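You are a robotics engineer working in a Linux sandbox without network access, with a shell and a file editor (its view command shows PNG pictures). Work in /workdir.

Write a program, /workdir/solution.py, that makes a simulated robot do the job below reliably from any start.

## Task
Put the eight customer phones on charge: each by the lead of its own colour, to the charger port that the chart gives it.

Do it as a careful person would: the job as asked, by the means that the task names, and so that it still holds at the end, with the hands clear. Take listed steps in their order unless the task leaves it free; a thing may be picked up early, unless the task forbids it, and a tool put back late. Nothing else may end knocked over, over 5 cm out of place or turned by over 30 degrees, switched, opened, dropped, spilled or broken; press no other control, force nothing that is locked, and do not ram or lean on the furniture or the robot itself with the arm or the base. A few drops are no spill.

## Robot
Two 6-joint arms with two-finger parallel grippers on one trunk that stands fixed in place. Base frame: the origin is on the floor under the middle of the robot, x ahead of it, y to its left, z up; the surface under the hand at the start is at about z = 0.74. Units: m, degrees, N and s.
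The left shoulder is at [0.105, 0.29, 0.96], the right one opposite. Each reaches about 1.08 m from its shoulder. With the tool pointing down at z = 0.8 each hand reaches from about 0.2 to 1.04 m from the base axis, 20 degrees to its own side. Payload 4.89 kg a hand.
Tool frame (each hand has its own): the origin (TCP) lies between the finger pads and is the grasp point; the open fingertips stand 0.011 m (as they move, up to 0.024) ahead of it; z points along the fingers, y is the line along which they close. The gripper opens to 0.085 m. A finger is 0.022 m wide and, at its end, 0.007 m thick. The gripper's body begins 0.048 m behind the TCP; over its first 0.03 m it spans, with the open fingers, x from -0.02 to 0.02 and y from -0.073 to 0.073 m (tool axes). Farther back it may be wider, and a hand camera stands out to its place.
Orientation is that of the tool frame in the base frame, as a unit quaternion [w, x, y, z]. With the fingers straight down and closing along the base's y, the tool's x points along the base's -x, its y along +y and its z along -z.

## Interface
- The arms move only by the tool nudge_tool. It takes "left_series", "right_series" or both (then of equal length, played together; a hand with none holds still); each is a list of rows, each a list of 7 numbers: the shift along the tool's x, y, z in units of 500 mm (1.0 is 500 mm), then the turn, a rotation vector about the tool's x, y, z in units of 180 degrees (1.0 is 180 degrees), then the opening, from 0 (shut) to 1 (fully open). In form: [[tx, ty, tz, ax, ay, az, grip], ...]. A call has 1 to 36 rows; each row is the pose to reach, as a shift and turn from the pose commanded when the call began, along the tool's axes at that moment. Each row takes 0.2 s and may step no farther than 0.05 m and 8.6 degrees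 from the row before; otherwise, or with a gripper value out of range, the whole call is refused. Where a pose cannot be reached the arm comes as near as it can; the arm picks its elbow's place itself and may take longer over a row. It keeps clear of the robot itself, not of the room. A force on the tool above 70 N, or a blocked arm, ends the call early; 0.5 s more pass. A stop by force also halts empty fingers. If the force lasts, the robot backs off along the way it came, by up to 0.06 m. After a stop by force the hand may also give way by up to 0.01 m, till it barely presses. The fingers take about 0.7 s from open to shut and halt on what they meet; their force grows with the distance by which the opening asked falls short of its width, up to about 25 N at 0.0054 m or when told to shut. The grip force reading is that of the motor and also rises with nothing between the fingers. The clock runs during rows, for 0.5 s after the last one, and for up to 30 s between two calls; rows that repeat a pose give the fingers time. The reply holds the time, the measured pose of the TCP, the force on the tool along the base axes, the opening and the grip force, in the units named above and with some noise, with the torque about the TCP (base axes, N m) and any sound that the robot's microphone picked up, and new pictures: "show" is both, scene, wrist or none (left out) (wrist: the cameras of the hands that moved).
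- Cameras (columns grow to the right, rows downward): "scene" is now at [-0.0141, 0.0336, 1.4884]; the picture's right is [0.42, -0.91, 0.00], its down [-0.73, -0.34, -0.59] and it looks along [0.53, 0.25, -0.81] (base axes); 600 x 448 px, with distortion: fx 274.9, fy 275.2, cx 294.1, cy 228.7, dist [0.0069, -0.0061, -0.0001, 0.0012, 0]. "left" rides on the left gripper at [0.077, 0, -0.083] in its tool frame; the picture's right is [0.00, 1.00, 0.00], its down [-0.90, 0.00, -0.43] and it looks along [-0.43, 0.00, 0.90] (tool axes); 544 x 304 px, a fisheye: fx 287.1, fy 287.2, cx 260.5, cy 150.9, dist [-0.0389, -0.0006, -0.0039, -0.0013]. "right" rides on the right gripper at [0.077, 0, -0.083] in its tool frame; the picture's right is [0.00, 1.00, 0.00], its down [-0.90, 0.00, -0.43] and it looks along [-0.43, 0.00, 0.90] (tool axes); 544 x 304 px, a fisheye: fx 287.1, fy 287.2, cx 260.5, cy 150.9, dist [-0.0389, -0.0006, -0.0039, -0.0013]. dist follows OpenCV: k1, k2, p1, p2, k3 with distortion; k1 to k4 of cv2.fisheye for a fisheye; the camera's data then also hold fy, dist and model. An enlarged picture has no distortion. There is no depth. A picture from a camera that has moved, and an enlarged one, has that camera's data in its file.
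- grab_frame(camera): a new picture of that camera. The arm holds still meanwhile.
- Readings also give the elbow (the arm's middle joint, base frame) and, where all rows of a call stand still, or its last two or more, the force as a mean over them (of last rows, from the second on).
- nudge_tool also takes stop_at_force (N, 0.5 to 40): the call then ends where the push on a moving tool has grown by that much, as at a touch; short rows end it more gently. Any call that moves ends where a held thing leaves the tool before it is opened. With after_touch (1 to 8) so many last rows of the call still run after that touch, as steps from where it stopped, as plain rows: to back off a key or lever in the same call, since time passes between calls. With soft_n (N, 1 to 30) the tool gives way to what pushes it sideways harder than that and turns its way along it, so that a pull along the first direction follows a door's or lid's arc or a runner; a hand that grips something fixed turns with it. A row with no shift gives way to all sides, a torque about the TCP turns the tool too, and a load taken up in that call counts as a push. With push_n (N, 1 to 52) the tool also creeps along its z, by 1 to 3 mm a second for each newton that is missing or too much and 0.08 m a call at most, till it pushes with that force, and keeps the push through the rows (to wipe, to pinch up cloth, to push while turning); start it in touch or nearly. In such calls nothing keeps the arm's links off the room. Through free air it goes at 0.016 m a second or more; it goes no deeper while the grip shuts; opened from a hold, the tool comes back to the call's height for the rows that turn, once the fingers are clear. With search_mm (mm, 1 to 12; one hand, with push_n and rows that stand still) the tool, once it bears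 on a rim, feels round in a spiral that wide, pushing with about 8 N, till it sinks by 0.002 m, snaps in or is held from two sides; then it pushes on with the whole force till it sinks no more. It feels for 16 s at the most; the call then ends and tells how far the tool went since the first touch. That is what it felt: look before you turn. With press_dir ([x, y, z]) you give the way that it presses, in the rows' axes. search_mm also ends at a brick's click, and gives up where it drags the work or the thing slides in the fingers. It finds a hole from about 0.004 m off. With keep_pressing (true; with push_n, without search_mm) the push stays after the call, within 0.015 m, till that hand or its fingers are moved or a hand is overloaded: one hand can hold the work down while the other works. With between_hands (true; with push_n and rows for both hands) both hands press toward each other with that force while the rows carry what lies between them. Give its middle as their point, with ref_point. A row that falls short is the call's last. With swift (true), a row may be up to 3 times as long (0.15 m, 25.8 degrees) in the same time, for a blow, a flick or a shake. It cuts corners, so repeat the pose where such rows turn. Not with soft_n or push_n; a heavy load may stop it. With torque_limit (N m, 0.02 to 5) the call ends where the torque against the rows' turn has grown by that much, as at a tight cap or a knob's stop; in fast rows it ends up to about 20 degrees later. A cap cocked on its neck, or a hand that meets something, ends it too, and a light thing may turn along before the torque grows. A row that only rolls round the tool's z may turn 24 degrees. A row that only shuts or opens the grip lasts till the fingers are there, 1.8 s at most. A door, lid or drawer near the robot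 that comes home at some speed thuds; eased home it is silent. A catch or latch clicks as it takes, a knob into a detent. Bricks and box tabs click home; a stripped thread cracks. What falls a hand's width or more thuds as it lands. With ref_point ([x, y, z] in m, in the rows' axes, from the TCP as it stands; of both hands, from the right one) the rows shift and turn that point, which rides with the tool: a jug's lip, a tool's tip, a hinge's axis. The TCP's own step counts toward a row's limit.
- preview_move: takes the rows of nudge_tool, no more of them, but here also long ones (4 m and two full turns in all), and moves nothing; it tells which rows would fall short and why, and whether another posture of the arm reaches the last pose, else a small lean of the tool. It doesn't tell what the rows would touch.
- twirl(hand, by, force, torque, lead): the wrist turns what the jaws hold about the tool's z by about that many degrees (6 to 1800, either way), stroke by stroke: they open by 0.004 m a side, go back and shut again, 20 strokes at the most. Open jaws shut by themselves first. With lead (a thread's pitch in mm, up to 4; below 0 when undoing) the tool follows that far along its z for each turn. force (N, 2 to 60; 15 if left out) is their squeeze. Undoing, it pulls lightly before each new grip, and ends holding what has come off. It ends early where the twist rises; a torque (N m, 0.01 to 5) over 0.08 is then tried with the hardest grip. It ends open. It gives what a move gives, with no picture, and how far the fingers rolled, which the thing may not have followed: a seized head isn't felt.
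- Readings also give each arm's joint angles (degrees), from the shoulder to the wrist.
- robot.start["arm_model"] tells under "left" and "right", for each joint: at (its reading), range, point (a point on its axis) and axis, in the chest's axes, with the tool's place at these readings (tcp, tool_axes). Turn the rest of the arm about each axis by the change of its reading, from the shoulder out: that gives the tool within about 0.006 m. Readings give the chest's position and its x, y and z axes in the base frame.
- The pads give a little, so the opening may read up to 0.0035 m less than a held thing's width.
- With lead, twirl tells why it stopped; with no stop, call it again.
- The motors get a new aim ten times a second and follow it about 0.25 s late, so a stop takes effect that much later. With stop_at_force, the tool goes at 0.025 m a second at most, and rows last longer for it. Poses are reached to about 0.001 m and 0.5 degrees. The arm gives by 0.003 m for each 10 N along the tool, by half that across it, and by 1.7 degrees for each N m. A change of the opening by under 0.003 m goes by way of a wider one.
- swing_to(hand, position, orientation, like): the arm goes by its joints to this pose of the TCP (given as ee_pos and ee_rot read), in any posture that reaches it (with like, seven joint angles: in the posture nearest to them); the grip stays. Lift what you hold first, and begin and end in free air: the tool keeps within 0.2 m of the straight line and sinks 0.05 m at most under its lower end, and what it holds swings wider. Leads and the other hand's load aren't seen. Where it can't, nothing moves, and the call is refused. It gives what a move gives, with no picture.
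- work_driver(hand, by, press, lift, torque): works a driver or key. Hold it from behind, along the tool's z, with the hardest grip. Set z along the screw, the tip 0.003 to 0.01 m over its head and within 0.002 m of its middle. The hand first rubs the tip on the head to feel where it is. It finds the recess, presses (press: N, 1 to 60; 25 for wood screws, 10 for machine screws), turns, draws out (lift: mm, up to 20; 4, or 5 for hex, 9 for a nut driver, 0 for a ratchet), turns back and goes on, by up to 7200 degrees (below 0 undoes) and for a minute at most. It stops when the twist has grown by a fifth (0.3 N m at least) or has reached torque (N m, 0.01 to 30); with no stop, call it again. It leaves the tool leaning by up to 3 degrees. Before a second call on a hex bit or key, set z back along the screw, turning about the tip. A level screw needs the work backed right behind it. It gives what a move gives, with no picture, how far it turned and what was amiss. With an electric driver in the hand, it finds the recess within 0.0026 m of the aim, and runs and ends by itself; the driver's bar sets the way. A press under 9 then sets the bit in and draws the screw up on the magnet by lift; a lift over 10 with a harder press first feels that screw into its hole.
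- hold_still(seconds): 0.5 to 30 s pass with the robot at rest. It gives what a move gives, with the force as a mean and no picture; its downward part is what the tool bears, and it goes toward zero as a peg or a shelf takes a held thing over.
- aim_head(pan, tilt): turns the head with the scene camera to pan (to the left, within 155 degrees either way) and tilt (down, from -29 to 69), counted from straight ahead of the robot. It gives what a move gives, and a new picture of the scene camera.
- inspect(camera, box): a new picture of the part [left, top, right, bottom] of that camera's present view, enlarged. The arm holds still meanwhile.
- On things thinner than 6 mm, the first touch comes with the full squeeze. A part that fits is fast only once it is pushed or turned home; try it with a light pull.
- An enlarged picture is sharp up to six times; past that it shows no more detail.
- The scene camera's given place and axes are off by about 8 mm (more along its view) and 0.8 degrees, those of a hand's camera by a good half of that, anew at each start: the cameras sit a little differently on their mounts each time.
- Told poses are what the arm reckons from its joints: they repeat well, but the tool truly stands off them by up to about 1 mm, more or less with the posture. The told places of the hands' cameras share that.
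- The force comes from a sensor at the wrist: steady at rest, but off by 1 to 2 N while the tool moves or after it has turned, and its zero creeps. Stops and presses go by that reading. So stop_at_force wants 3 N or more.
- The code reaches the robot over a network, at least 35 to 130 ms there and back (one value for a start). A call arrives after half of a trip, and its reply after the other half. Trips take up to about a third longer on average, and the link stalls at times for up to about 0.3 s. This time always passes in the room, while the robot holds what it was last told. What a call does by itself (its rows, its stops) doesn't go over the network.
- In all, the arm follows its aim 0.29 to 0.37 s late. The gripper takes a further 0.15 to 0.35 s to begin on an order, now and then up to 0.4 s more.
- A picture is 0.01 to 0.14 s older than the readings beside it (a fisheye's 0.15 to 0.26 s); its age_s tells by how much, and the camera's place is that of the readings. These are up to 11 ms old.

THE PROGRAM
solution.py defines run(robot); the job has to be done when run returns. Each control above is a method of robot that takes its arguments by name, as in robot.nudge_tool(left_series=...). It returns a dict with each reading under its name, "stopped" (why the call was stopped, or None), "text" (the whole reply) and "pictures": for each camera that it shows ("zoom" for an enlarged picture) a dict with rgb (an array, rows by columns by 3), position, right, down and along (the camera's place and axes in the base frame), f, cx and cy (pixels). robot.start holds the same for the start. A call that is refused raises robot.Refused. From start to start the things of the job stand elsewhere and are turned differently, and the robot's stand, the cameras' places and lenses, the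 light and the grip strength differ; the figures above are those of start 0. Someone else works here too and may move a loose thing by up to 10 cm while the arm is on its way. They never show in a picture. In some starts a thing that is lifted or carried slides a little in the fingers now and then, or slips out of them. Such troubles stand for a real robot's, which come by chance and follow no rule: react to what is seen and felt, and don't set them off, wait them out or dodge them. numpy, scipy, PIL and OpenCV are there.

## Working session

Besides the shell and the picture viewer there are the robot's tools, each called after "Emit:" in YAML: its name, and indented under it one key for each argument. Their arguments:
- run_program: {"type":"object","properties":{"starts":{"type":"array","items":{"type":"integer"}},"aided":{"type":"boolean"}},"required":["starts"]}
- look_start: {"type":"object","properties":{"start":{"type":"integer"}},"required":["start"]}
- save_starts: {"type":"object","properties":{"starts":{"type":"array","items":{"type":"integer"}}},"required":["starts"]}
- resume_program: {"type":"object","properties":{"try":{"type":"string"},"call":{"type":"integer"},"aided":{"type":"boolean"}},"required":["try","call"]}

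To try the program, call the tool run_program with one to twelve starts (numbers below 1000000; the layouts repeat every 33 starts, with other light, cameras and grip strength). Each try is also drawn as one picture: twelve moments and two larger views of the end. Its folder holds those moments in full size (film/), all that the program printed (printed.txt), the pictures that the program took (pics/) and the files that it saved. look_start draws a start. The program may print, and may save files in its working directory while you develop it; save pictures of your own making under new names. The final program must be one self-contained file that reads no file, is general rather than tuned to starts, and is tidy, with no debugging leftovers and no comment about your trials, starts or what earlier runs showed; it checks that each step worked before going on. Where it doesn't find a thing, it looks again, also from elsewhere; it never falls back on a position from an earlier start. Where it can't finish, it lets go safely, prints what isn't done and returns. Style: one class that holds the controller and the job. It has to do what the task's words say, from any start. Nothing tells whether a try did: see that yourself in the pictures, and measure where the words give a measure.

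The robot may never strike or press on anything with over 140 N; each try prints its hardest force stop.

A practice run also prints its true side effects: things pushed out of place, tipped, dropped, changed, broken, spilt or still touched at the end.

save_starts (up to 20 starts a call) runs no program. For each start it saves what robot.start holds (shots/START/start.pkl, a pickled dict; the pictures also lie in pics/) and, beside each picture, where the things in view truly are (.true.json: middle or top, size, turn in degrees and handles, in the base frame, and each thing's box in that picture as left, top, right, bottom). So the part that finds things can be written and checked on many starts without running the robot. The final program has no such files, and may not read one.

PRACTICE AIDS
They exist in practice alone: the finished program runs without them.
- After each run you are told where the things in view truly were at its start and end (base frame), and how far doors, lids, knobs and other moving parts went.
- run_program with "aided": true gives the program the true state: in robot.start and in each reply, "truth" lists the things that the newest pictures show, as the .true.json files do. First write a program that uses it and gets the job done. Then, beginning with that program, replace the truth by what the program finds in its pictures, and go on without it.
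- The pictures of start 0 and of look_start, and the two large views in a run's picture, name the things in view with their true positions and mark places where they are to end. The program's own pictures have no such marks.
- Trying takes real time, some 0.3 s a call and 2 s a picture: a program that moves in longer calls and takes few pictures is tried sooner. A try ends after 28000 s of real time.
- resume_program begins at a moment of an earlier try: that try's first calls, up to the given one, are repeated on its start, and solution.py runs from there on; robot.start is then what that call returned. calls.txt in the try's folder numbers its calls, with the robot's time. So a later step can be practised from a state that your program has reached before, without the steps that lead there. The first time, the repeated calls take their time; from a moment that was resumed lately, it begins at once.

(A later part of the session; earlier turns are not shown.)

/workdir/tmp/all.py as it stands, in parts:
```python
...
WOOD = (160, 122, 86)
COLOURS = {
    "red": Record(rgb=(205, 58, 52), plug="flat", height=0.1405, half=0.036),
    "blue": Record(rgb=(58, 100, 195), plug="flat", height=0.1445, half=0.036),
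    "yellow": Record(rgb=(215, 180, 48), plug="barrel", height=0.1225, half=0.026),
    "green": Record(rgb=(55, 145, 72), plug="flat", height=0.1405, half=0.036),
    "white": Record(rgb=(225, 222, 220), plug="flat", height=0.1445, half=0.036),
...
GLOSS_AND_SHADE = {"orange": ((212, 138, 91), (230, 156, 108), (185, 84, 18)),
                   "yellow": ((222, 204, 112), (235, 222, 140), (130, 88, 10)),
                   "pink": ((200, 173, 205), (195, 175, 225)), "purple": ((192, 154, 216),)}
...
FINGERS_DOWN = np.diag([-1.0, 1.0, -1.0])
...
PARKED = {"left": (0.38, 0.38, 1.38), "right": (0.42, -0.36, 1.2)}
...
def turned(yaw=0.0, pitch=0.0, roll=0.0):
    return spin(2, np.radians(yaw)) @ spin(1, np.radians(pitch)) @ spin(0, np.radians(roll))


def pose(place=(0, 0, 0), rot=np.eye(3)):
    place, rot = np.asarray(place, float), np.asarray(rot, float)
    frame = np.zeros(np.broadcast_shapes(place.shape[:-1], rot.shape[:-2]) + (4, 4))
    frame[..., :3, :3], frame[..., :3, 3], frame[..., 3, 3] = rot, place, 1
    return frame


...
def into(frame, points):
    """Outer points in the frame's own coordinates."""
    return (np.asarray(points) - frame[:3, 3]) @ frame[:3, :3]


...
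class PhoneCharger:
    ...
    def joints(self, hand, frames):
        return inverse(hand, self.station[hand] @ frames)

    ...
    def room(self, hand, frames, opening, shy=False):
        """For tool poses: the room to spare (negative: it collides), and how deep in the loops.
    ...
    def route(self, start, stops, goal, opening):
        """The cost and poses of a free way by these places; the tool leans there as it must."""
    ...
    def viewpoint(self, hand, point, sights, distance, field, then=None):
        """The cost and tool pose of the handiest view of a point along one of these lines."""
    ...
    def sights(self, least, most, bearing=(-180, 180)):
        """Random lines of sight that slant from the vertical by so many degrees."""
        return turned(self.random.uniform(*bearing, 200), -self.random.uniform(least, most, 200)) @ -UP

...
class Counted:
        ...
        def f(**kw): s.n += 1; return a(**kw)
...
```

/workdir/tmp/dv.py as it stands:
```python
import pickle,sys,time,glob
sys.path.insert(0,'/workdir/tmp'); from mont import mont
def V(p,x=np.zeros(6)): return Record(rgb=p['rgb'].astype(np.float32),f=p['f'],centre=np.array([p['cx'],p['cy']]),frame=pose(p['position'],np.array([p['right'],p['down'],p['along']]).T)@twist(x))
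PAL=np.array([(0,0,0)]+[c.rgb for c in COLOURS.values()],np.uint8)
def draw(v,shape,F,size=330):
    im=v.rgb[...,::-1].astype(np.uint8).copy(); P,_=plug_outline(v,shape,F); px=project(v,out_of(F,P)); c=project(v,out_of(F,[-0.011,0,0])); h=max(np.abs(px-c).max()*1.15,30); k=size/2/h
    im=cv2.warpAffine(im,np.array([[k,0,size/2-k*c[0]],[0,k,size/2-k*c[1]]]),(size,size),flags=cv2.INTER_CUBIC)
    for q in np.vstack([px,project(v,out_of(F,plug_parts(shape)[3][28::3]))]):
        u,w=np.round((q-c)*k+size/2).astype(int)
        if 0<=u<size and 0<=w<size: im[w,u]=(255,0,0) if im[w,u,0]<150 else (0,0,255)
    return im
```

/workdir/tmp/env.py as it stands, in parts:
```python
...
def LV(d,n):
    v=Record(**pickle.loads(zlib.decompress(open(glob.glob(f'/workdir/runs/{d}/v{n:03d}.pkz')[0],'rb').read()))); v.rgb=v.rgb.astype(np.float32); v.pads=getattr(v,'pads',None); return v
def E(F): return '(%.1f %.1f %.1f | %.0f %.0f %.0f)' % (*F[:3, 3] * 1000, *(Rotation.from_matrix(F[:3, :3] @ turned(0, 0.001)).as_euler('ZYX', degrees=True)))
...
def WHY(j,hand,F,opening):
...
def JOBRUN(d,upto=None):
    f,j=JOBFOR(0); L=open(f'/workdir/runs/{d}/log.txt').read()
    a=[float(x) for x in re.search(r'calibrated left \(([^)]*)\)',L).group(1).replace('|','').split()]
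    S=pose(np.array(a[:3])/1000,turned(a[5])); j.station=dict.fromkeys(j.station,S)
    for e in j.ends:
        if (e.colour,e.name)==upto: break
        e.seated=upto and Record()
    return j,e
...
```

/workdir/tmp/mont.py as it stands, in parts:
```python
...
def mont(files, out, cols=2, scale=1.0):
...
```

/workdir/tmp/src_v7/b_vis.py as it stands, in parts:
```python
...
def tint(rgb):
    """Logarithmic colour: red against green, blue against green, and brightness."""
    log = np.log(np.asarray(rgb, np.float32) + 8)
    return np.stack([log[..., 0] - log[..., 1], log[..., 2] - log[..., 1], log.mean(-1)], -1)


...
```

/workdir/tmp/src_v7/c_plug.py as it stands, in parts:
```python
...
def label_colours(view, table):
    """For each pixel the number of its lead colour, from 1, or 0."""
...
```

View /workdir/tmp/a.png

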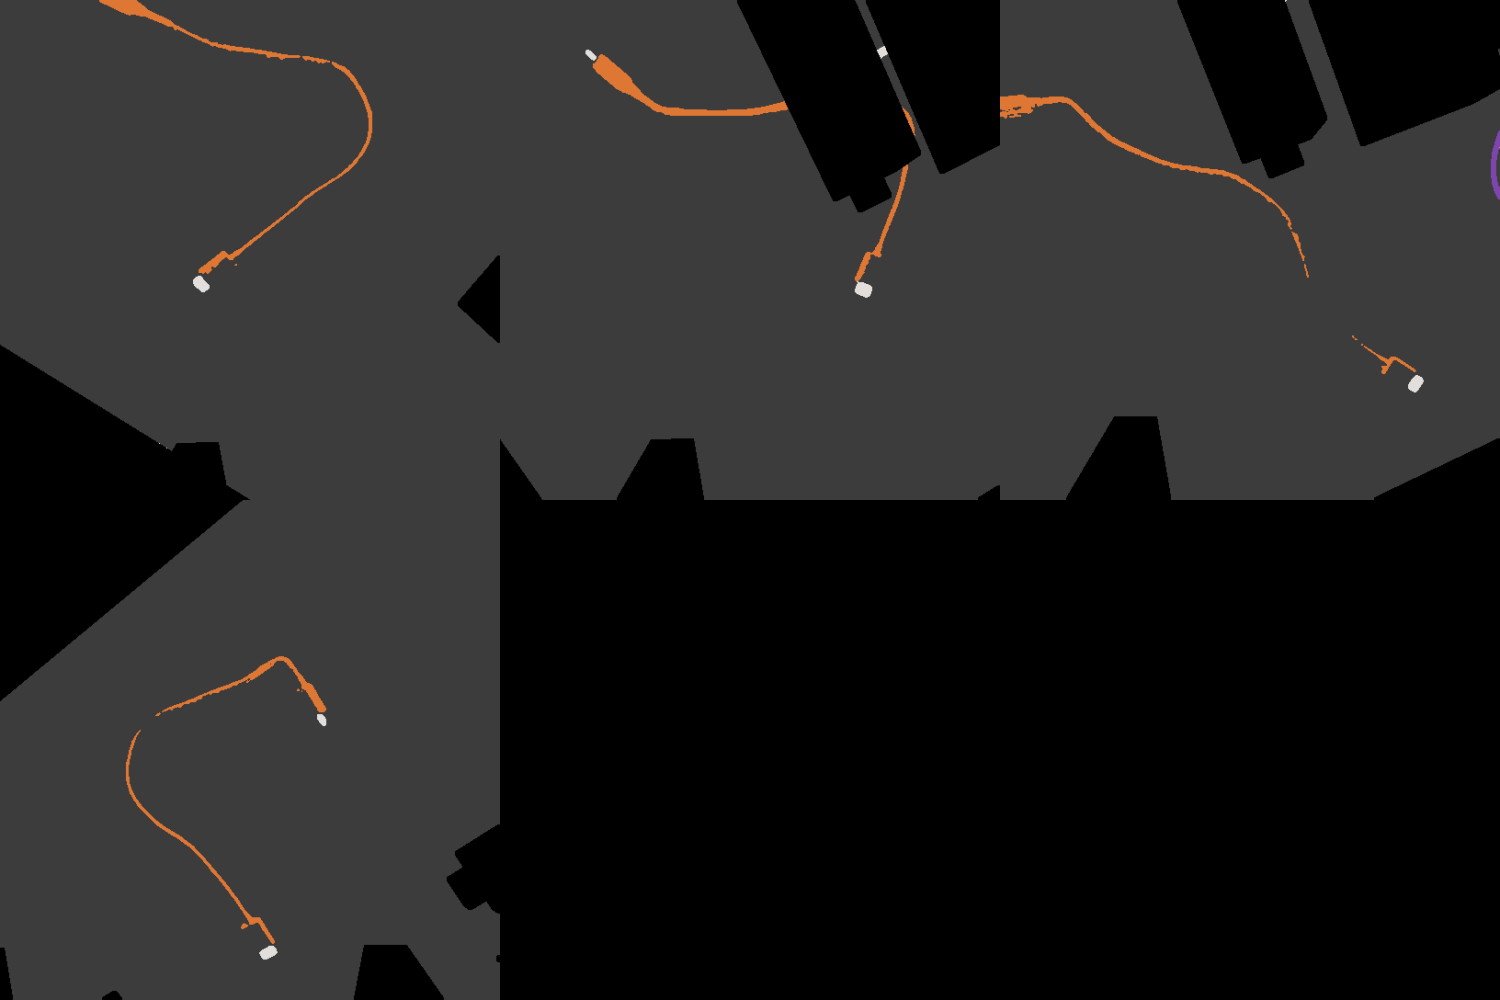

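```bash
cd /workdir && sed -n 1,110p src/a_geom.py && cat tmp/t23.py && cat tmp/t24.py
```

```text
"""Puts eight phones on charge, each by its own lead, to the port that the chart names."""
import re
from contextlib import suppress
from itertools import product
from types import SimpleNamespace as Record

import cv2
import numpy as np
from scipy import ndimage
from scipy.optimize import least_squares, linear_sum_assignment
from scipy.spatial import cKDTree
from scipy.spatial.transform import Rotation

HANDS = ("left", "right")
AHEAD, LEFT, UP = np.eye(3)
MM = 0.001

# The charging station in its own frame: the origin is on the desk under the middle of the
# row of ports, x runs toward the rack, y to the left. Boxes are (x0, x1, y0, y1, z0, z1).
DESK_HEIGHT = 0.74
PORTS = np.array([[0.0, 0.105 - 0.030 * i, 0.062] for i in range(8)])
LAMPS = PORTS + [0.017, 0.0, -0.0004]
SLOTS = np.array([[0.110, 0.119 - 0.034 * i, 0.0] for i in range(8)])
CHARGER = (-0.026, 0.026, -0.128, 0.128, 0.0, 0.062)
RACK = (0.063, 0.157, -0.146, 0.146, 0.0, 0.050)
DESK = (-0.328, 0.47, -1.2, 0.388, -0.1, 0.0)
ICONS = np.array([[0.396 - 0.023 * i, y, 0.250 - 0.051 * i]
                  for y in (0.083, -0.119) for i in range(4)])
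WALLS = [(-2.0, 2.0, 0.388, 2.0, -1.0, 2.0), (0.46, 2.0, -2.0, 2.0, -1.0, 2.0)]
CHART = [(0.284 + 0.45 * low, 0.47, -0.217, 0.217, low, high)
         for low, high in ((0.058, 0.09), (0.09, 0.13), (0.13, 0.2), (0.2, 0.4))]
FURNITURE = [
    CHARGER, RACK, *CHART,
    (-0.012, 0.012, -0.144, 0.144, 0.0, 0.008),  # the charger's lugs
    (0.307, 0.47, 0.162, 0.178, 0.0, 0.06),      # the chart's feet
    (0.307, 0.47, -0.178, -0.162, 0.0, 0.06),
    (-0.08, 0.47, -0.56, -0.42, 0.0, 0.11),      # someone else's work
    (-0.08, 0.47, -1.2, -0.55, 0.0, 0.36)]
SEARCH_SPOTS = np.array([[x, y, 0.0] for x, y in (
    (0.19, 0.21), (-0.09, 0.21), (-0.19, 0.0), (-0.08, -0.24), (0.19, -0.23), (0.25, 0.0),
    (-0.22, 0.24), (-0.22, -0.27))])

# Plugs in their own frame: the origin is the middle of the body's front face, x runs toward
# the metal tip, y along the wide side. The tip's sections are (x, width, thickness, rounding);
# the fingers stay behind the front face by the setback.
PLUGS = {
    "usb": Record(
        length=24 * MM, width=17 * MM, thick=9 * MM, round=3 * MM, setback=3 * MM,
        tip=MM * np.array([(0, 12, 4.5, 0.1), (7, 12, 4.5, 0.1), (8.95, 10.7, 2.6, 0.1)])),
    "flat": Record(
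        length=22 * MM, width=13 * MM, thick=7.8 * MM, round=2.55 * MM, setback=1.8 * MM,
        tip=MM * np.array([(0, 8.3, 2.6, 1), (6.35, 8.3, 2.6, 1), (6.65, 7.7, 2, 0.7)])),
    "barrel": Record(
        length=22 * MM, width=10 * MM, thick=10 * MM, round=3.6 * MM, setback=1.8 * MM,
        tip=MM * np.array([(0, 5.5, 5.5, 2.75), (8.5, 5.5, 5.5, 2.75), (9, 4.5, 4.5, 2.25)])),
}
SLEEVE = Record(length=9 * MM, wide=3.43 * MM, narrow=2.42 * MM)
CABLE = Record(length=22 * MM, width=3.6 * MM, thick=3.6 * MM, round=1.8 * MM, setback=0.0)

# For each colour: its look beside WOOD, its phone's plug, height and half width.
WOOD = (160, 122, 86)
COLOURS = {
    "red": Record(rgb=(205, 58, 52), plug="flat", height=0.1405, half=0.036),
    "blue": Record(rgb=(58, 100, 195), plug="flat", height=0.1445, half=0.036),
    "yellow": Record(rgb=(215, 180, 48), plug="barrel", height=0.1225, half=0.026),
    "green": Record(rgb=(55, 145, 72), plug="flat", height=0.1405, half=0.036),
    "white": Record(rgb=(225, 222, 220), plug="flat", height=0.1445, half=0.036),
    "orange": Record(rgb=(222, 118, 52), plug="barrel", height=0.1225, half=0.026),
    "purple": Record(rgb=(125, 70, 172), plug="flat", height=0.1405, half=0.036),
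    "pink": Record(rgb=(232, 145, 180), plug="flat", height=0.1445, half=0.036),
}
GLOSS_AND_SHADE = {"orange": ((212, 138, 91), (230, 156, 108), (185, 84, 18)),
                   "yellow": ((222, 204, 112), (235, 222, 140), (130, 88, 10)),
                   "pink": ((200, 173, 205), (195, 175, 225)), "purple": ((192, 154, 216),)}

# The right arm; the left one is its mirror image.
ARM_BASE = np.array([0.06, -0.42, 0.96])
UPPER_ARM, FOREARM, WRIST_SIDE, WRIST_AHEAD, TOOL_LENGTH = 0.425, 0.392, 0.134, 0.1, 0.2421
JOINT_LOW = np.radians([-165, -90, 9, -60, 18, -171])
JOINT_HIGH = np.radians([165, 108, 156, 268, 162, 171])
MIRROR = np.diag([1.0, -1.0, 1.0])
FINGERS_DOWN = np.diag([-1.0, 1.0, -1.0])
FULL_OPENING = 0.085
FINGER_TIP, FINGER_HALF, FINGER_THICK = 0.0232, 0.011, 0.0075
SLOPES = (30, 35, 42, 50, 58, 65, 72, 79, 85, 90, 96, 102, 108, 113, 118, 125, 135)
HAND_CAMERA = np.array([0.077, 0.0, -0.083])
HAND_CAMERA_AXES = np.array([[0.0, -0.903, -0.4297], [1.0, 0.0, 0.0], [0.0, -0.4297, 0.903]])
TRUNK = [(-0.3, 0.15, -0.5, 0.5, 0.0, 0.81), (-0.3, 0.09, -0.1, 0.1, 0.0, 1.6)]
PARKED = {"left": (0.38, 0.38, 1.38), "right": (0.42, -0.36, 1.2)}


# ---------------------------------------------------------------- geometry and kinematics

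def unit(v):
    return v / np.linalg.norm(v, axis=-1, keepdims=True)


def bearing_of(v):
    return np.degrees(np.arctan2(v[1], v[0])) % 360


def spin(axis, angle):
    """Rotation matrices about a coordinate axis, by angles in radians."""
    angle = np.asarray(angle, float)
    i, j = (axis + 1) % 3, (axis + 2) % 3
    rot = np.zeros(angle.shape + (3, 3))
    rot[..., axis, axis] = 1
    rot[..., i, i] = rot[..., j, j] = np.cos(angle)
    rot[..., j, i] = np.sin(angle)
    rot[..., i, j] = -np.sin(angle)
exec(open('tmp/env.py').read())
# gather normalised tints of plug bodies in surveys and close views
import inspect
src=open('src/c_plug.py').read(); f=src[src.index('def label_colours'):src.index('def colour_mask')]
exec(f.replace('def label_colours(view, table)','def normal_tints(view)').split('    cells =')[0]+'    return tints\n')
out=[]
for run in sys.argv[1:]:
  for d in sorted(glob.glob('runs/%s_*'%run)):
    d=d[5:]; sv=None; last=None
    M={tuple(m[0]):m for m in pickle.load(open(f'runs/{d}/marks.pkl','rb'))[::-1]}
    for l in open(f'runs/{d}/log.txt'):
        if m:=re.search(r'survey \[.*\] (\d+)',l): sv=int(m[1])
        if 'PUSH' in l or 'lay out' in l or 'TROUBLE' in l: sv=None
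        if m:=re.search(r'line up (\w+) (\w+)',l): col=m[1]; first=True
        if (m:=re.search(r'measured \[(.*)\] \(.*\) ([\d.]+)',l)) and first:
            first=False
            if float(m[2])<.85: continue
            ns=tuple(map(int,m[1].split(','))); _,sh,F=M[ns]; body=out_of(F,plug_parts(Record(**sh))[0])
            for n in ([sv] if sv else [])+list(ns):
                v=LV(d,n); p=project(v,body); mask=np.zeros(v.hidden.shape,np.uint8)
                cv2.fillConvexPoly(mask,cv2.convexHull(p.round().astype(np.int32)),1); k=int(2*round(1.3*pixels_per_mm(v,F[:3,3]))+1)
                mask=cv2.erode(mask,np.ones((k,k)))*~v.hidden
                if mask.sum()<30: continue
                t=normal_tints(v)
                if t.ndim<3: continue
                i=np.random.permutation(int(mask.sum()))[:200]
                out.append((d,n,n==sv,col,t[mask>0][i],v.rgb[mask>0][i]))
pickle.dump(out,open('tmp/tints.pkl','wb')); print(len(out))
exec(open('tmp/env.py').read())
T=colour_table(); out=pickle.load(open('tmp/tints.pkl','rb')); names=['bg',*COLOURS]
def lab(t): c=np.clip(np.floor(t/TINT_STEP)+TINT_CELLS,0,79).astype(int); return T[c[:,0],c[:,1],c[:,2]]
def back(t): t=t+tint(WOOD); g=t[2]-(t[0]+t[1])/3; return (np.exp([g+t[0],g,g+t[1]])-8).round().astype(int)
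for col in COLOURS:
    rows=[]
    for d,n,sv,c,t,rgb in out:
        if c==col:
            L=lab(t); bad=L!=names.index(c); w=np.bincount(L[bad],minlength=9).argmax()
            rows.append((1-bad.mean(),d[9:],n,'S' if sv else 'c',names[w],bad.any() and back(np.median(t[L==w],0)),bad.any() and np.median(rgb[L==w],0).astype(int)))
    rows.sort(key=lambda r:r[0]); print(col,len(rows),'<.9:',sum(r[0]<.9 for r in rows),'<.75:',sum(r[0]<.75 for r in rows))
    for r in rows[:5]:
        if r[0]<.8: print('   %.2f'%r[0],*r[1:])
```

```bash
cd /workdir && grep -n "def tint" -A8 src/b_vis.py && cat > tmp/t30.py <<'E'
exec(open('tmp/env.py').read())
src=open('src/c_plug.py').read(); f=src[src.index('def label_colours'):src.index('def colour_mask')]
exec(f.replace('def label_colours(view, table)','def normal_tints(view)').split('    cells =')[0]+'    return tints\n')
ims=[]
for n,(x,y) in ((79,(220,268)),(85,(372,268)),(91,(398,372)),(101,(259,433))):
    v=LV('017_start183',n); x,y=int(x*544/500),int(y*544/500); t=normal_tints(v)
    print(n,v.rgb[y-2:y+3,x-2:x+3].mean((0,1)).round(),t[y-2:y+3,x-2:x+3].mean((0,1)).round(3),t[y-2:y+3,x-2:x+3].std((0,1)).round(3))
    w=t[(v.labels==0)&~v.hidden]; print('  wood pct',np.percentile(w,[0.5,5,50,95,99.5],axis=0).T.round(2).tolist())
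    c=(slice(max(y-40,0),y+40),slice(x-40,x+40))
    ims.append(cv2.resize(v.rgb[c][...,::-1].astype(np.uint8),(320,320),interpolation=0))
    for k in range(3): ims.append(cv2.resize(np.dstack([np.clip(128+600*t[c][...,k],0,255).astype(np.uint8)]*3),(320,320),interpolation=0))
mont(ims,'tmp/a.png',4,1)
for rgb in GLOSS_AND_SHADE['orange']+((160,112,76),(138,100,76),(160,124,78),COLOURS['orange'].rgb): print(rgb,(tint(rgb)-tint(WOOD)).round(2))
E
python tmp/t30.py
```

```text
33:def tint(rgb):
34-    """Logarithmic colour: red against green, blue against green, and brightness."""
35-    log = np.log(np.asarray(rgb, np.float32) + 8)
36-    return np.stack([log[..., 0] - log[..., 1], log[..., 2] - log[..., 1], log.mean(-1)], -1)
37-
38-
39-def find_station(view):
40-    """The station's rough pose: a grey box on bare wood with a row of gaudy phones behind."""
41-    colours = tint(cv2.GaussianBlur(view.rgb, (0, 0), 1.0))
79 [251. 178. 114.] [ 0.099 -0.022  0.091] [0.013 0.009 0.005]
  wood pct [[-0.04, -0.02, -0.0, 0.02, 0.11], [-0.07, -0.01, 0.0, 0.01, 0.03], [-0.27, -0.1, 0.01, 0.06, 0.1]]
85 [245. 181. 132.] [0.019 0.063 0.175] [0.007 0.007 0.006]
  wood pct [[-0.03, -0.01, -0.0, 0.02, 0.07], [-0.03, -0.01, 0.0, 0.01, 0.07], [-0.61, -0.12, 0.01, 0.06, 0.1]]
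91 [255. 216. 162.] [-0.065  0.079  0.165] [0.002 0.002 0.002]
  wood pct [[-0.07, -0.02, -0.0, 0.03, 0.12], [-0.12, -0.01, 0.0, 0.01, 0.15], [-0.57, -0.16, 0.01, 0.07, 0.1]]
101 [245. 190. 142.] [-0.017  0.08   0.164] [0.006 0.002 0.003]
  wood pct [[-0.04, -0.02, -0.0, 0.02, 0.11], [-0.07, -0.01, 0.0, 0.01, 0.05], [-0.34, -0.1, 0.01, 0.06, 0.1]]
(212, 138, 91) [ 0.15 -0.06  0.15]
(230, 156, 108) [ 0.12 -0.02  0.26]
(185, 84, 18) [ 0.48 -0.94 -0.5 ]
(160, 112, 76) [ 0.08 -0.03 -0.06]
(138, 100, 76) [ 0.05  0.07 -0.15]
(160, 124, 78) [-0.02 -0.1  -0.02]
(222, 118, 52) [ 0.35 -0.42 -0.06]
```

View /workdir/tmp/a.png

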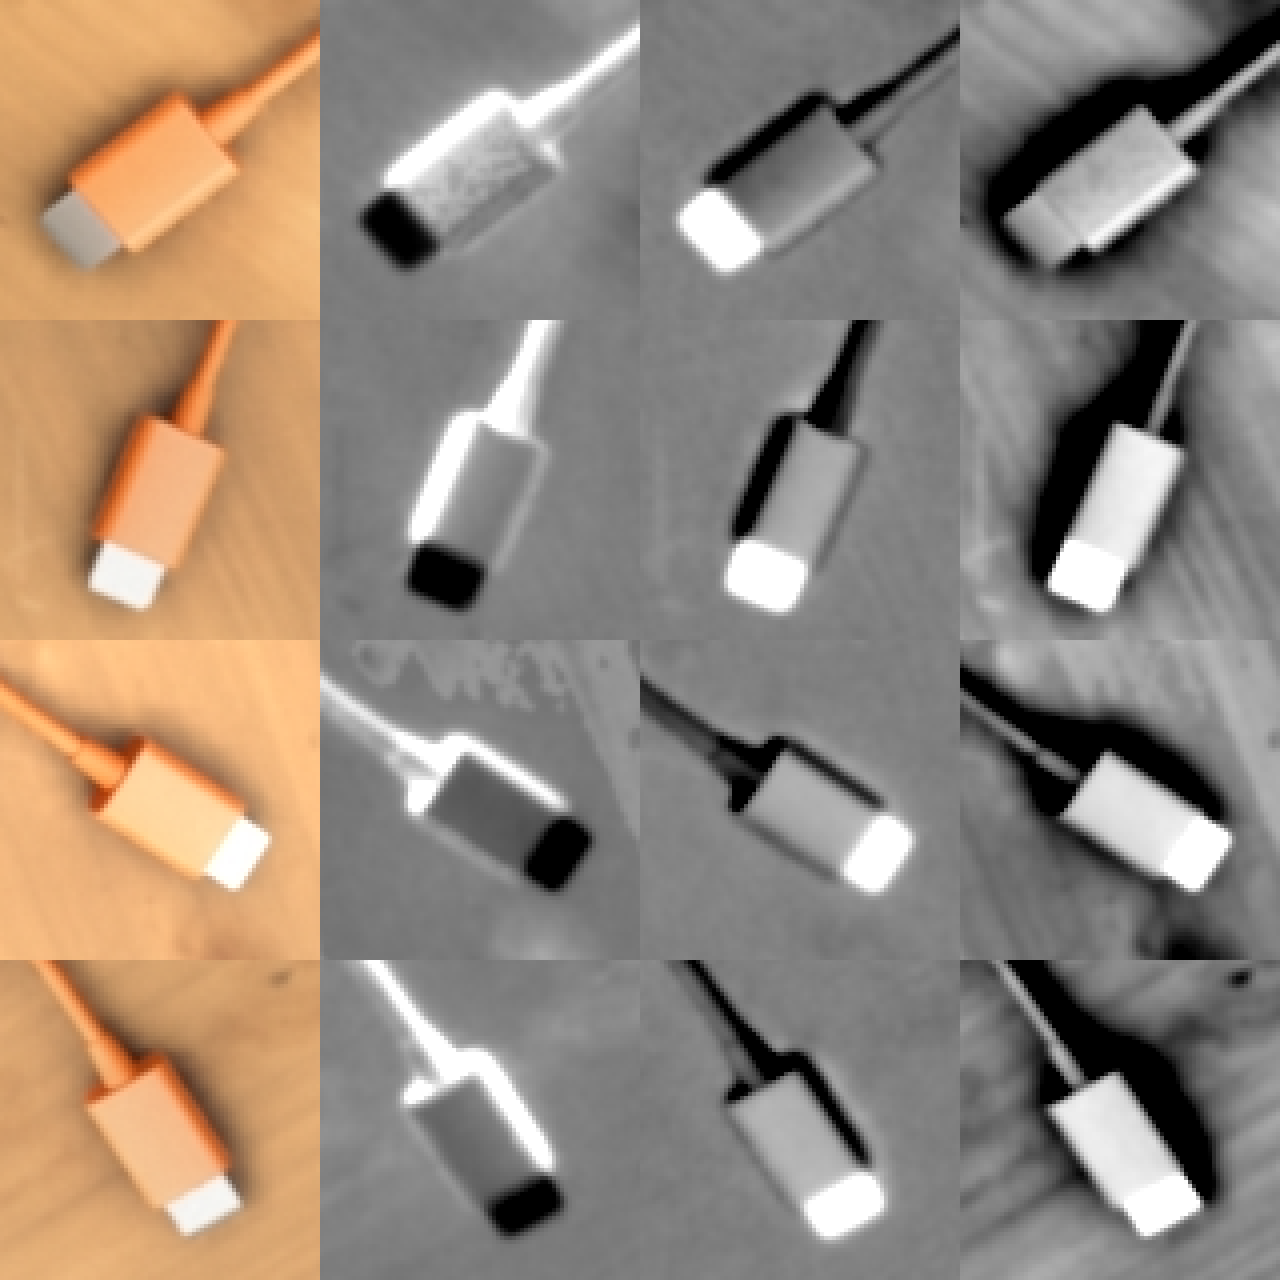

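```bash
cd /workdir && tail -32 runs/017_start176/log.txt | cut -c1-220; cat src/z_dev.py
```

```text
[427 817 1557] ===== purple
[427 817 1557] DONE purple
[427 817 1557] ===== pink
[427 817 1557] DONE pink
[427 817 1557] CHECK pops 0
[427 817 1557] TROUBLE RuntimeError: no free way for the arm
[428 818 1558]   mv l 2 (-92.9 -223.8 256.8 | 77 -75 -51) err [ 2.   0.6 -1.7] F [ 0.6 -0.1  0.3] w 18.9 
[428 818 1558] ===== red
[428 818 1558] DONE red
[429 818 1559] scene v106
[429 818 1559] ===== blue
[429 818 1559] DONE blue
[429 818 1559] ===== yellow
[429 818 1559] DONE yellow
[429 818 1559] ===== green
[429 818 1559] DONE green
[429 818 1559] ===== white
[429 818 1559] DONE white
[429 818 1559] ===== orange
[429 818 1559] DONE orange
[429 818 1559] ===== purple
[429 818 1559] DONE purple
[429 818 1559] ===== pink
[429 818 1559] DONE pink
[429 818 1559] CHECK pops 0
[430 821 1561]   mv l 6 (-96.7 -134.0 306.5 | 49 -42 -19) err [ 0.3 -0.   0.7] F [-0.1  1.1  0. ] w 85.1 
[437 825 1572]   mv l 11 (-135.7 220.8 272.3 | -11 -21 -0) err [0.7 0.5 2.3] F [0.5 1.4 0. ] w 85.1 
[439 828 1576]   mv l 9 (-85.6 -119.5 253.7 | -1 -13 20) err [ 0.1 -0.3 -1.4] F [-0.1  1.8  0.1] w 85.1 
[440 828 1579] seen 0.75 0.92 1.00 0.86 0.86 1.00 1.00 0.99 1.00 0.77 1.00 1.00 1.00 1.00 1.00 1.00 v114
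[441 832 1581]   mv l 12 (-197.6 175.4 639.7 | 0 0 -0) err [ 0.   0.  -0.3] F [-0.2  1.8  0.1] w 85.1 
[442 832 1582] final scene v115
[442 832 1582] END seated 16 pics 115 real 1582 T:it_slipped_out_of lay:blph T:no_free_way_for T:no_free_way_for T:no_free_way_for |832|


import pickle, time, functools, traceback, zlib
np.set_printoptions(suppress=True, linewidth=200)
SAVE = True; LIMIT = 1e9
def E(F): return '(%.1f %.1f %.1f | %.0f %.0f %.0f)' % (*F[:3, 3] * 1000, *(Rotation.from_matrix(F[:3, :3] @ turned(0, 0.001)).as_euler('ZYX', degrees=True)))
def D(A, B): G = np.linalg.inv(A) @ B; return '(%.1f %.1f %.1f | %.1f %.1f %.1f)' % (*G[:3, 3] * 1000, *np.degrees(Rotation.from_matrix(G[:3, :3]).as_rotvec()))
class Counted:
    def __init__(s, r): s.r, s.n = r, 0
    def __getattr__(s, k):
        a = getattr(s.r, k)
        if k in ('start', 'Refused'): return a
        def f(**kw): s.n += 1; return a(**kw)
        return f
class Dev(PhoneCharger):
    def __init__(s, robot):
        global JOB; JOB = s; s.t0 = time.time(); s.npic = 0; s.notes = []
        super().__init__(Counted(robot))
    def log(s, *a): print('[%d %.0f %.0f]' % (s.robot.n, s.reading['clock'], time.time() - s.t0), *a, flush=True, file=open('log.txt', 'a') if SAVE else None)
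    def play(s, frames, opening=None, **o):
        if s.reading['clock'] > LIMIT: raise TimeoutError
        r = super().play(frames, opening, **o)
        extra = [l for l in s.reading['text'].split('\n') if l and not l.startswith(('left_', 'right_', 'clock', 'chest', 'head p', 'left joints', 'right joints'))]
        s.log('  mv', s.hand[0], len(frames), E(s.tool() @ pose(rot=FINGERS_DOWN)), 'err', ((s.tool() - frames[-1])[:3, 3] * 1000).round(1), 'F', s.force(), 'w %.1f' % (s.width() * 1000), *(extra or [r or '']))
        return r
    def look(s, *a, **k):
        v = super().look(*a, **k); s.npic += 1; v.n = s.npic; v.tool = s.tool(); v.width = s.width(); s.keep(v); return v
    def look_at_desk(s, *a, **k):
        v = super().look_at_desk(*a, **k); s.keep(v); return v
    def keep(s, v):
        if SAVE: open('v%03d.pkz' % v.n, 'wb').write(zlib.compress(pickle.dumps(dict(vars(v), rgb=v.rgb.astype(np.uint8))), 1))
    def survey(s, *a, **k):
        v = super().survey(*a, **k); s.log('survey', a[0].round(2), v and v.n); return v
    def calibrate(s):
        super().calibrate(); s.log('calibrated', s.hand, D(np.eye(4), s.station[s.hand]), D(np.eye(4), s.mount[s.hand]))
    def note(s, k, end): s.notes.append('%s:%s' % (k, end.colour[:2] + end.name[:2]))
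    def told_grip(s, g): s.log('GRIP', g and '%s %s direct %d slope %d side %d width %.0f open %.0f crowd %.2f flaw %.1f skew %.0f sw %d cost %.1f' % (g.end.name, g.hand, g.direct, g.slope, g.side, g.width * 1000, g.opening * 1000, g.crowd, g.flaw, g.skew, g.swivel, g.cost)); return g
    def line_up(s, end, plug): s.log('line up', end.colour, end.name, E(plug)); return s.told_grip(super().line_up(end, plug))
    def line_up_on_cable(s, end, *a): s.note('CABLE', end); return s.told_grip(super().line_up_on_cable(end, *a))
    def connect(s, pair):
        s.log('=====', pair[0].colour); super().connect(pair); s.log('DONE' if pair[1].seated else 'FAILED', pair[0].colour); after_lead(s, pair)
    def lay_out(s): s.log('lay out'); s.held.end.name == 'charger' or s.note('lay', s.held.end); return super().lay_out()
    def rider_on(s, *a):
        r = super().rider_on(*a)
        if r: s.log('RIDER', r.colour); s.note('RIDER', r)
        return r
    def unplug(s, end): s.log('UNPLUG'); s.note('UNPLUG', end); return super().unplug(end)
    def landing(s, end): r = super().landing(end); s.log('landing %.0f' % (np.degrees(np.arctan2(r[1], r[0])) % 360)); return r
    def push_home(s, seat):
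        n = s.robot.n; r = super().push_home(seat); s.log('PUSH', r, 'calls', s.robot.n - n, D(seat, s.tool() @ s.held.held))
        if not r: s.note('MISS', s.held.end)
        return r
    def check_hold(s):
        old = s.held.held; FITS.clear(); r = super().check_hold(); s.log('hold v%d' % s.npic, D(old, s.held.held), '%.2f %.2f n%d' % (FITS[0], max(FITS), len(FITS))); mark([s.npic], s.held.end.shape, s.tool() @ s.held.held); return r
    def check_plugs(s):
        s.log('CHECK pops', s.pops); super().check_plugs(); s.log('seen', *['%.2f' % e.seen for e in s.ends], 'v%d' % s.npic)
    def clear_socket(s, *a):
        v = s.look(s.held.end.socket, 0.035); s.log('miss v%d' % v.n); super().clear_socket(*a)
    def recover(s): m = traceback.format_exc().split('\n')[-2]; s.log('TROUBLE', m if 'RuntimeError' in m else traceback.format_exc()); s.notes.append('T:' + '_'.join(m.split()[1:5])); return super().recover()
    def release(s, *a): s.held.end.name == 'phone' and not s.held.end.seated and s.log('RELEASE', E(s.tool() @ s.held.held)); return super().release(*a)
def after_lead(job, pair): pass
FITS = []; MARKS = []
def mark(ns, shape, F):
    MARKS.append((ns, vars(shape), F))
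    if SAVE: pickle.dump(MARKS, open('marks.pkl', 'wb'))
def spy(name, show):
    f = globals()[name]
    def g(*a, **k): r = f(*a, **k); show(r, *a); return r
    globals()[name] = g
spy('fit_plug', lambda r, *a: FITS.append(r[1]))
spy('measure_plug', lambda r, vs, l, sh, *a: (JOB.log('measured', [v.n for v in vs], E(r[0]), '%.2f' % r[1]), mark([v.n for v in vs], sh, r[0])))
spy('spot_plugs', lambda r, v, l, sh, *a: r and JOB.log(' spotted v%d w%.0f' % (v.n, sh.width * 1000), *['%.2f%s' % (q, E(F)) for q, F in r]))
spy('spot_socket', lambda r, v, p, *a: JOB.log('socket v%d' % v.n, None if r is None else ((r - p) * 1000).round(1)))
spy('adjust', lambda r, si, *a: JOB.log(' adjust', [len(x[1]) for x in si], '%.2f' % r[2], D(np.eye(4), r[0]), D(np.eye(4), r[1])))
spy('name_colours', lambda r, *a: JOB.log('colours', *r[0], '%.2f' % r[1]))
def run(robot):
    job = Dev(robot)
    try: main(job)
    except Exception: job.log(traceback.format_exc()); job.notes.append('CRASH')
    m = ('END seated', sum(bool(e.seated) for e in job.ends), 'pics', job.npic, 'real %.0f' % (time.time() - job.t0), *job.notes); job.log(*m); SAVE and print(*m)
def main(job): job.run()
```

```bash
cd /workdir && cat > tmp/t31.py <<'E'
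exec(open('tmp/env.py').read())
j,e=JOBRUN('017_start176',('x','y'))
j.hand='left'
for p in ((-8.5,-185.8,189.1),(-40,-200,215)):
    F=pose(np.array(p)/1000,turned(76,-75,-51))@pose(rot=FINGERS_DOWN)
    print(np.degrees(j.joints('left',F)).round(),WHY(j,'left',F,.085),WHY(j,'left',F,.019))
    j.tool=lambda hand=None,F=F:F
    ok=0
    for b in (35,35,35,-35,-35,55,-55,20):
        cost,G=j.viewpoint('left',np.mean([e.socket for e in j.ends],0),j.sights(42,58,(b-8,b+8)),.38,(.1,.3))
        ways = [[]] + [[np.append(frame[:2, 3], height) for frame in (F, G) if frame[2, 3] < height] for height in (0.12, 0.3, 0.42)]+[[(F[:3,3]+G[:3,3])/2]]
        leg=j.leg(F,G); r=j.room('left',leg,.085)[0]
        print(b,E(G@pose(rot=FINGERS_DOWN)),np.degrees(j.joints('left',G)).round(),[round(float(j.route(F,w,G,.085)[0]),0) for w in ways],r.argmin(),len(r),WHY(j,'left',leg[r.argmin()],.085))
E
python tmp/t31.py; grep -n "PUSH True" -A6 runs/017_start176/log.txt | tail -8 | cut -c1-200
```

```text
[ 46.  52. 100. 216. 158.  36.] ok14 ok14
35 (-117.7 -104.7 307.9 | 91 -21 -60) [ 44.   8. 130. 184. 137. 102.] [inf, inf, inf, inf, inf] 20 54 ok-22
35 (-90.8 -164.6 279.8 | 12 -32 5) [ 39.   9. 109. 136. 117.  48.] [inf, inf, inf, 146.0, inf] 17 59 ok-21
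35 (-91.5 -111.8 326.1 | 34 -38 -18) [ 34.  -1. 121. 154. 115.  54.] [inf, inf, inf, inf, inf] 15 57 ok-17
-35 (-54.7 127.3 335.9 | -25 -29 9) [-11. -19. 127. 137.  81. -31.] [290.0, 290.0, inf, 147.0, 351.0] 16 94 ok0
-35 (-79.5 129.1 310.9 | -7 -22 -6) [-14. -19. 127. 127.  77. -20.] [inf, inf, 151.0, 164.0, 251.0] 16 96 ok-2
55 (-50.8 -157.4 313.3 | 77 -31 -36) [ 41.  12. 108. 146. 130.  98.] [inf, inf, inf, inf, inf] 20 62 ok-19
-55 (-24.5 171.6 308.9 | -35 -23 4) [-19. -11. 121. 127.  73. -51.] [495.0, 495.0, 162.0, 176.0, 479.0] 15 103 ok4
20 (-124.9 -124.0 282.3 | -24 -26 35) [ 44.   7. 114. 131. 132.  25.] [inf, inf, inf, 174.0, inf] 17 59 ok-24
[ 50.  47. 103. 210. 161.  41.] ok-16 ok-16
35 (-104.2 -120.7 299.3 | 26 -35 -5) [ 37.   2. 117. 142. 118.  56.] [inf, inf, inf, inf, inf] 9 56 ok-35
35 (-118.7 -110.9 295.1 | 50 -35 -33) [ 36.  -1. 130. 169. 117.  66.] [inf, inf, inf, inf, inf] 9 51 ok-34
35 (-119.2 -108.1 302.3 | 45 -40 -28) [ 38.  -1. 129. 167. 120.  61.] [inf, inf, inf, inf, inf] 9 49 ok-35
-35 (-79.3 78.9 342.1 | -56 -24 36) [  3. -20. 135. 157.  96. -46.] [inf, inf, inf, inf, inf] 9 88 ok-26
-35 (-86.9 97.5 321.1 | -25 -25 11) [ -3. -20. 129. 136.  88. -25.] [inf, inf, inf, inf, inf] 9 89 ok-27
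55 (-30.5 -163.0 325.3 | 28 -33 2) [ 37.  14.  95. 122. 120.  62.] [inf, inf, inf, inf, inf] 10 62 ok-32
-55 (-53.6 119.0 331.0 | -73 -22 29) [-14. -20. 132. 143.  73. -76.] [inf, inf, inf, inf, inf] 10 110 ok-25
20 (-130.1 -64.4 309.2 | 74 -21 -55) [ 32.  -4. 141. 190. 114.  82.] [inf, inf, inf, inf, inf] 9 55 ok-32
--
531:[419 809 1545] PUSH True calls 2 (0.0 -0.1 0.4 | -0.5 -0.1 0.5)
532-[420 810 1548]   mv l 1 (95.4 -129.8 162.7 | 35 -73 1) err [ 0.9  0.7 -0.9] F [-0.2  0.1 -0.5] w 18.9 
533-[421 812 1549]   mv l 3 (63.2 -153.4 176.1 | 39 -73 -2) err [-0.6 -0.1  0.7] F [-0.2 -0.4  0. ] w 18.9 
534-[422 813 1550]   mv l 4 (-8.5 -185.8 189.1 | 76 -75 -51) err [ 0.3 -0.   0.2] F [0.  0.7 0.7] w 18.9 
535-[422 813 1550] DONE pink
536-[423 813 1551] scene v103
537-[423 813 1551] CHECK pops 0
```

```bash
cd /workdir && cat > tmp/t31.py <<'E'
exec(open('tmp/env.py').read())
j,e=JOBRUN('017_start176',('x','y'))
j.hand='left'
for p in ((-8.5,-185.8,189.1),(-40,-200,215)):
    F=pose(np.array(p)/1000,turned(76,-75,-51))@pose(rot=FINGERS_DOWN)
    j.tool=lambda hand=None,F=F:F
    rest=into(j.station['left'],PARKED['left'])
    for b in (35,35,35,-35,55,20):
        cost,G=j.viewpoint('left',np.mean([e.socket for e in j.ends],0),j.sights(42,58,(b-8,b+8)),.38,(.1,.3))
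        mid=(F[:3,3]+G[:3,3])/2
        ways = [[rest],[(mid+rest)/2],[(3*mid+rest)/4],[F[:3,3]],[F[:3,3],G[:3,3]]]+[[mid+j.random.normal(0,.07,3)] for _ in range(4)]
        t=time.time()
        print(b,[round(float(j.route(F,w,G,.085)[0]),0) for w in ways],round(time.time()-t,1))
E
python tmp/t31.py
```

```text
35 [199.0, 183.0, inf, inf, inf, inf, inf, inf, inf] 1.4
35 [207.0, 175.0, inf, 98.0, inf, 131.0, inf, 109.0, inf] 1.4
35 [224.0, inf, inf, 108.0, 112.0, inf, inf, 120.0, inf] 1.3
-35 [inf, inf, 230.0, 219.0, 217.0, inf, 167.0, 329.0, 300.0] 1.1
55 [244.0, 201.0, 193.0, 133.0, 110.0, 396.0, inf, 416.0, inf] 1.0
20 [inf, inf, inf, 148.0, 149.0, inf, inf, inf, 164.0] 1.3
35 [inf, inf, inf, inf, inf, 173.0, inf, inf, inf] 1.3
35 [inf, inf, inf, 283.0, inf, 383.0, inf, 553.0, 275.0] 1.2
35 [inf, inf, inf, inf, inf, inf, inf, 261.0, inf] 1.5
-35 [inf, inf, inf, 276.0, 278.0, 291.0, 314.0, 343.0, 395.0] 1.5
55 [inf, inf, inf, inf, inf, inf, 194.0, inf, inf] 1.2
20 [inf, inf, inf, inf, inf, inf, inf, inf, inf] 1.3
```

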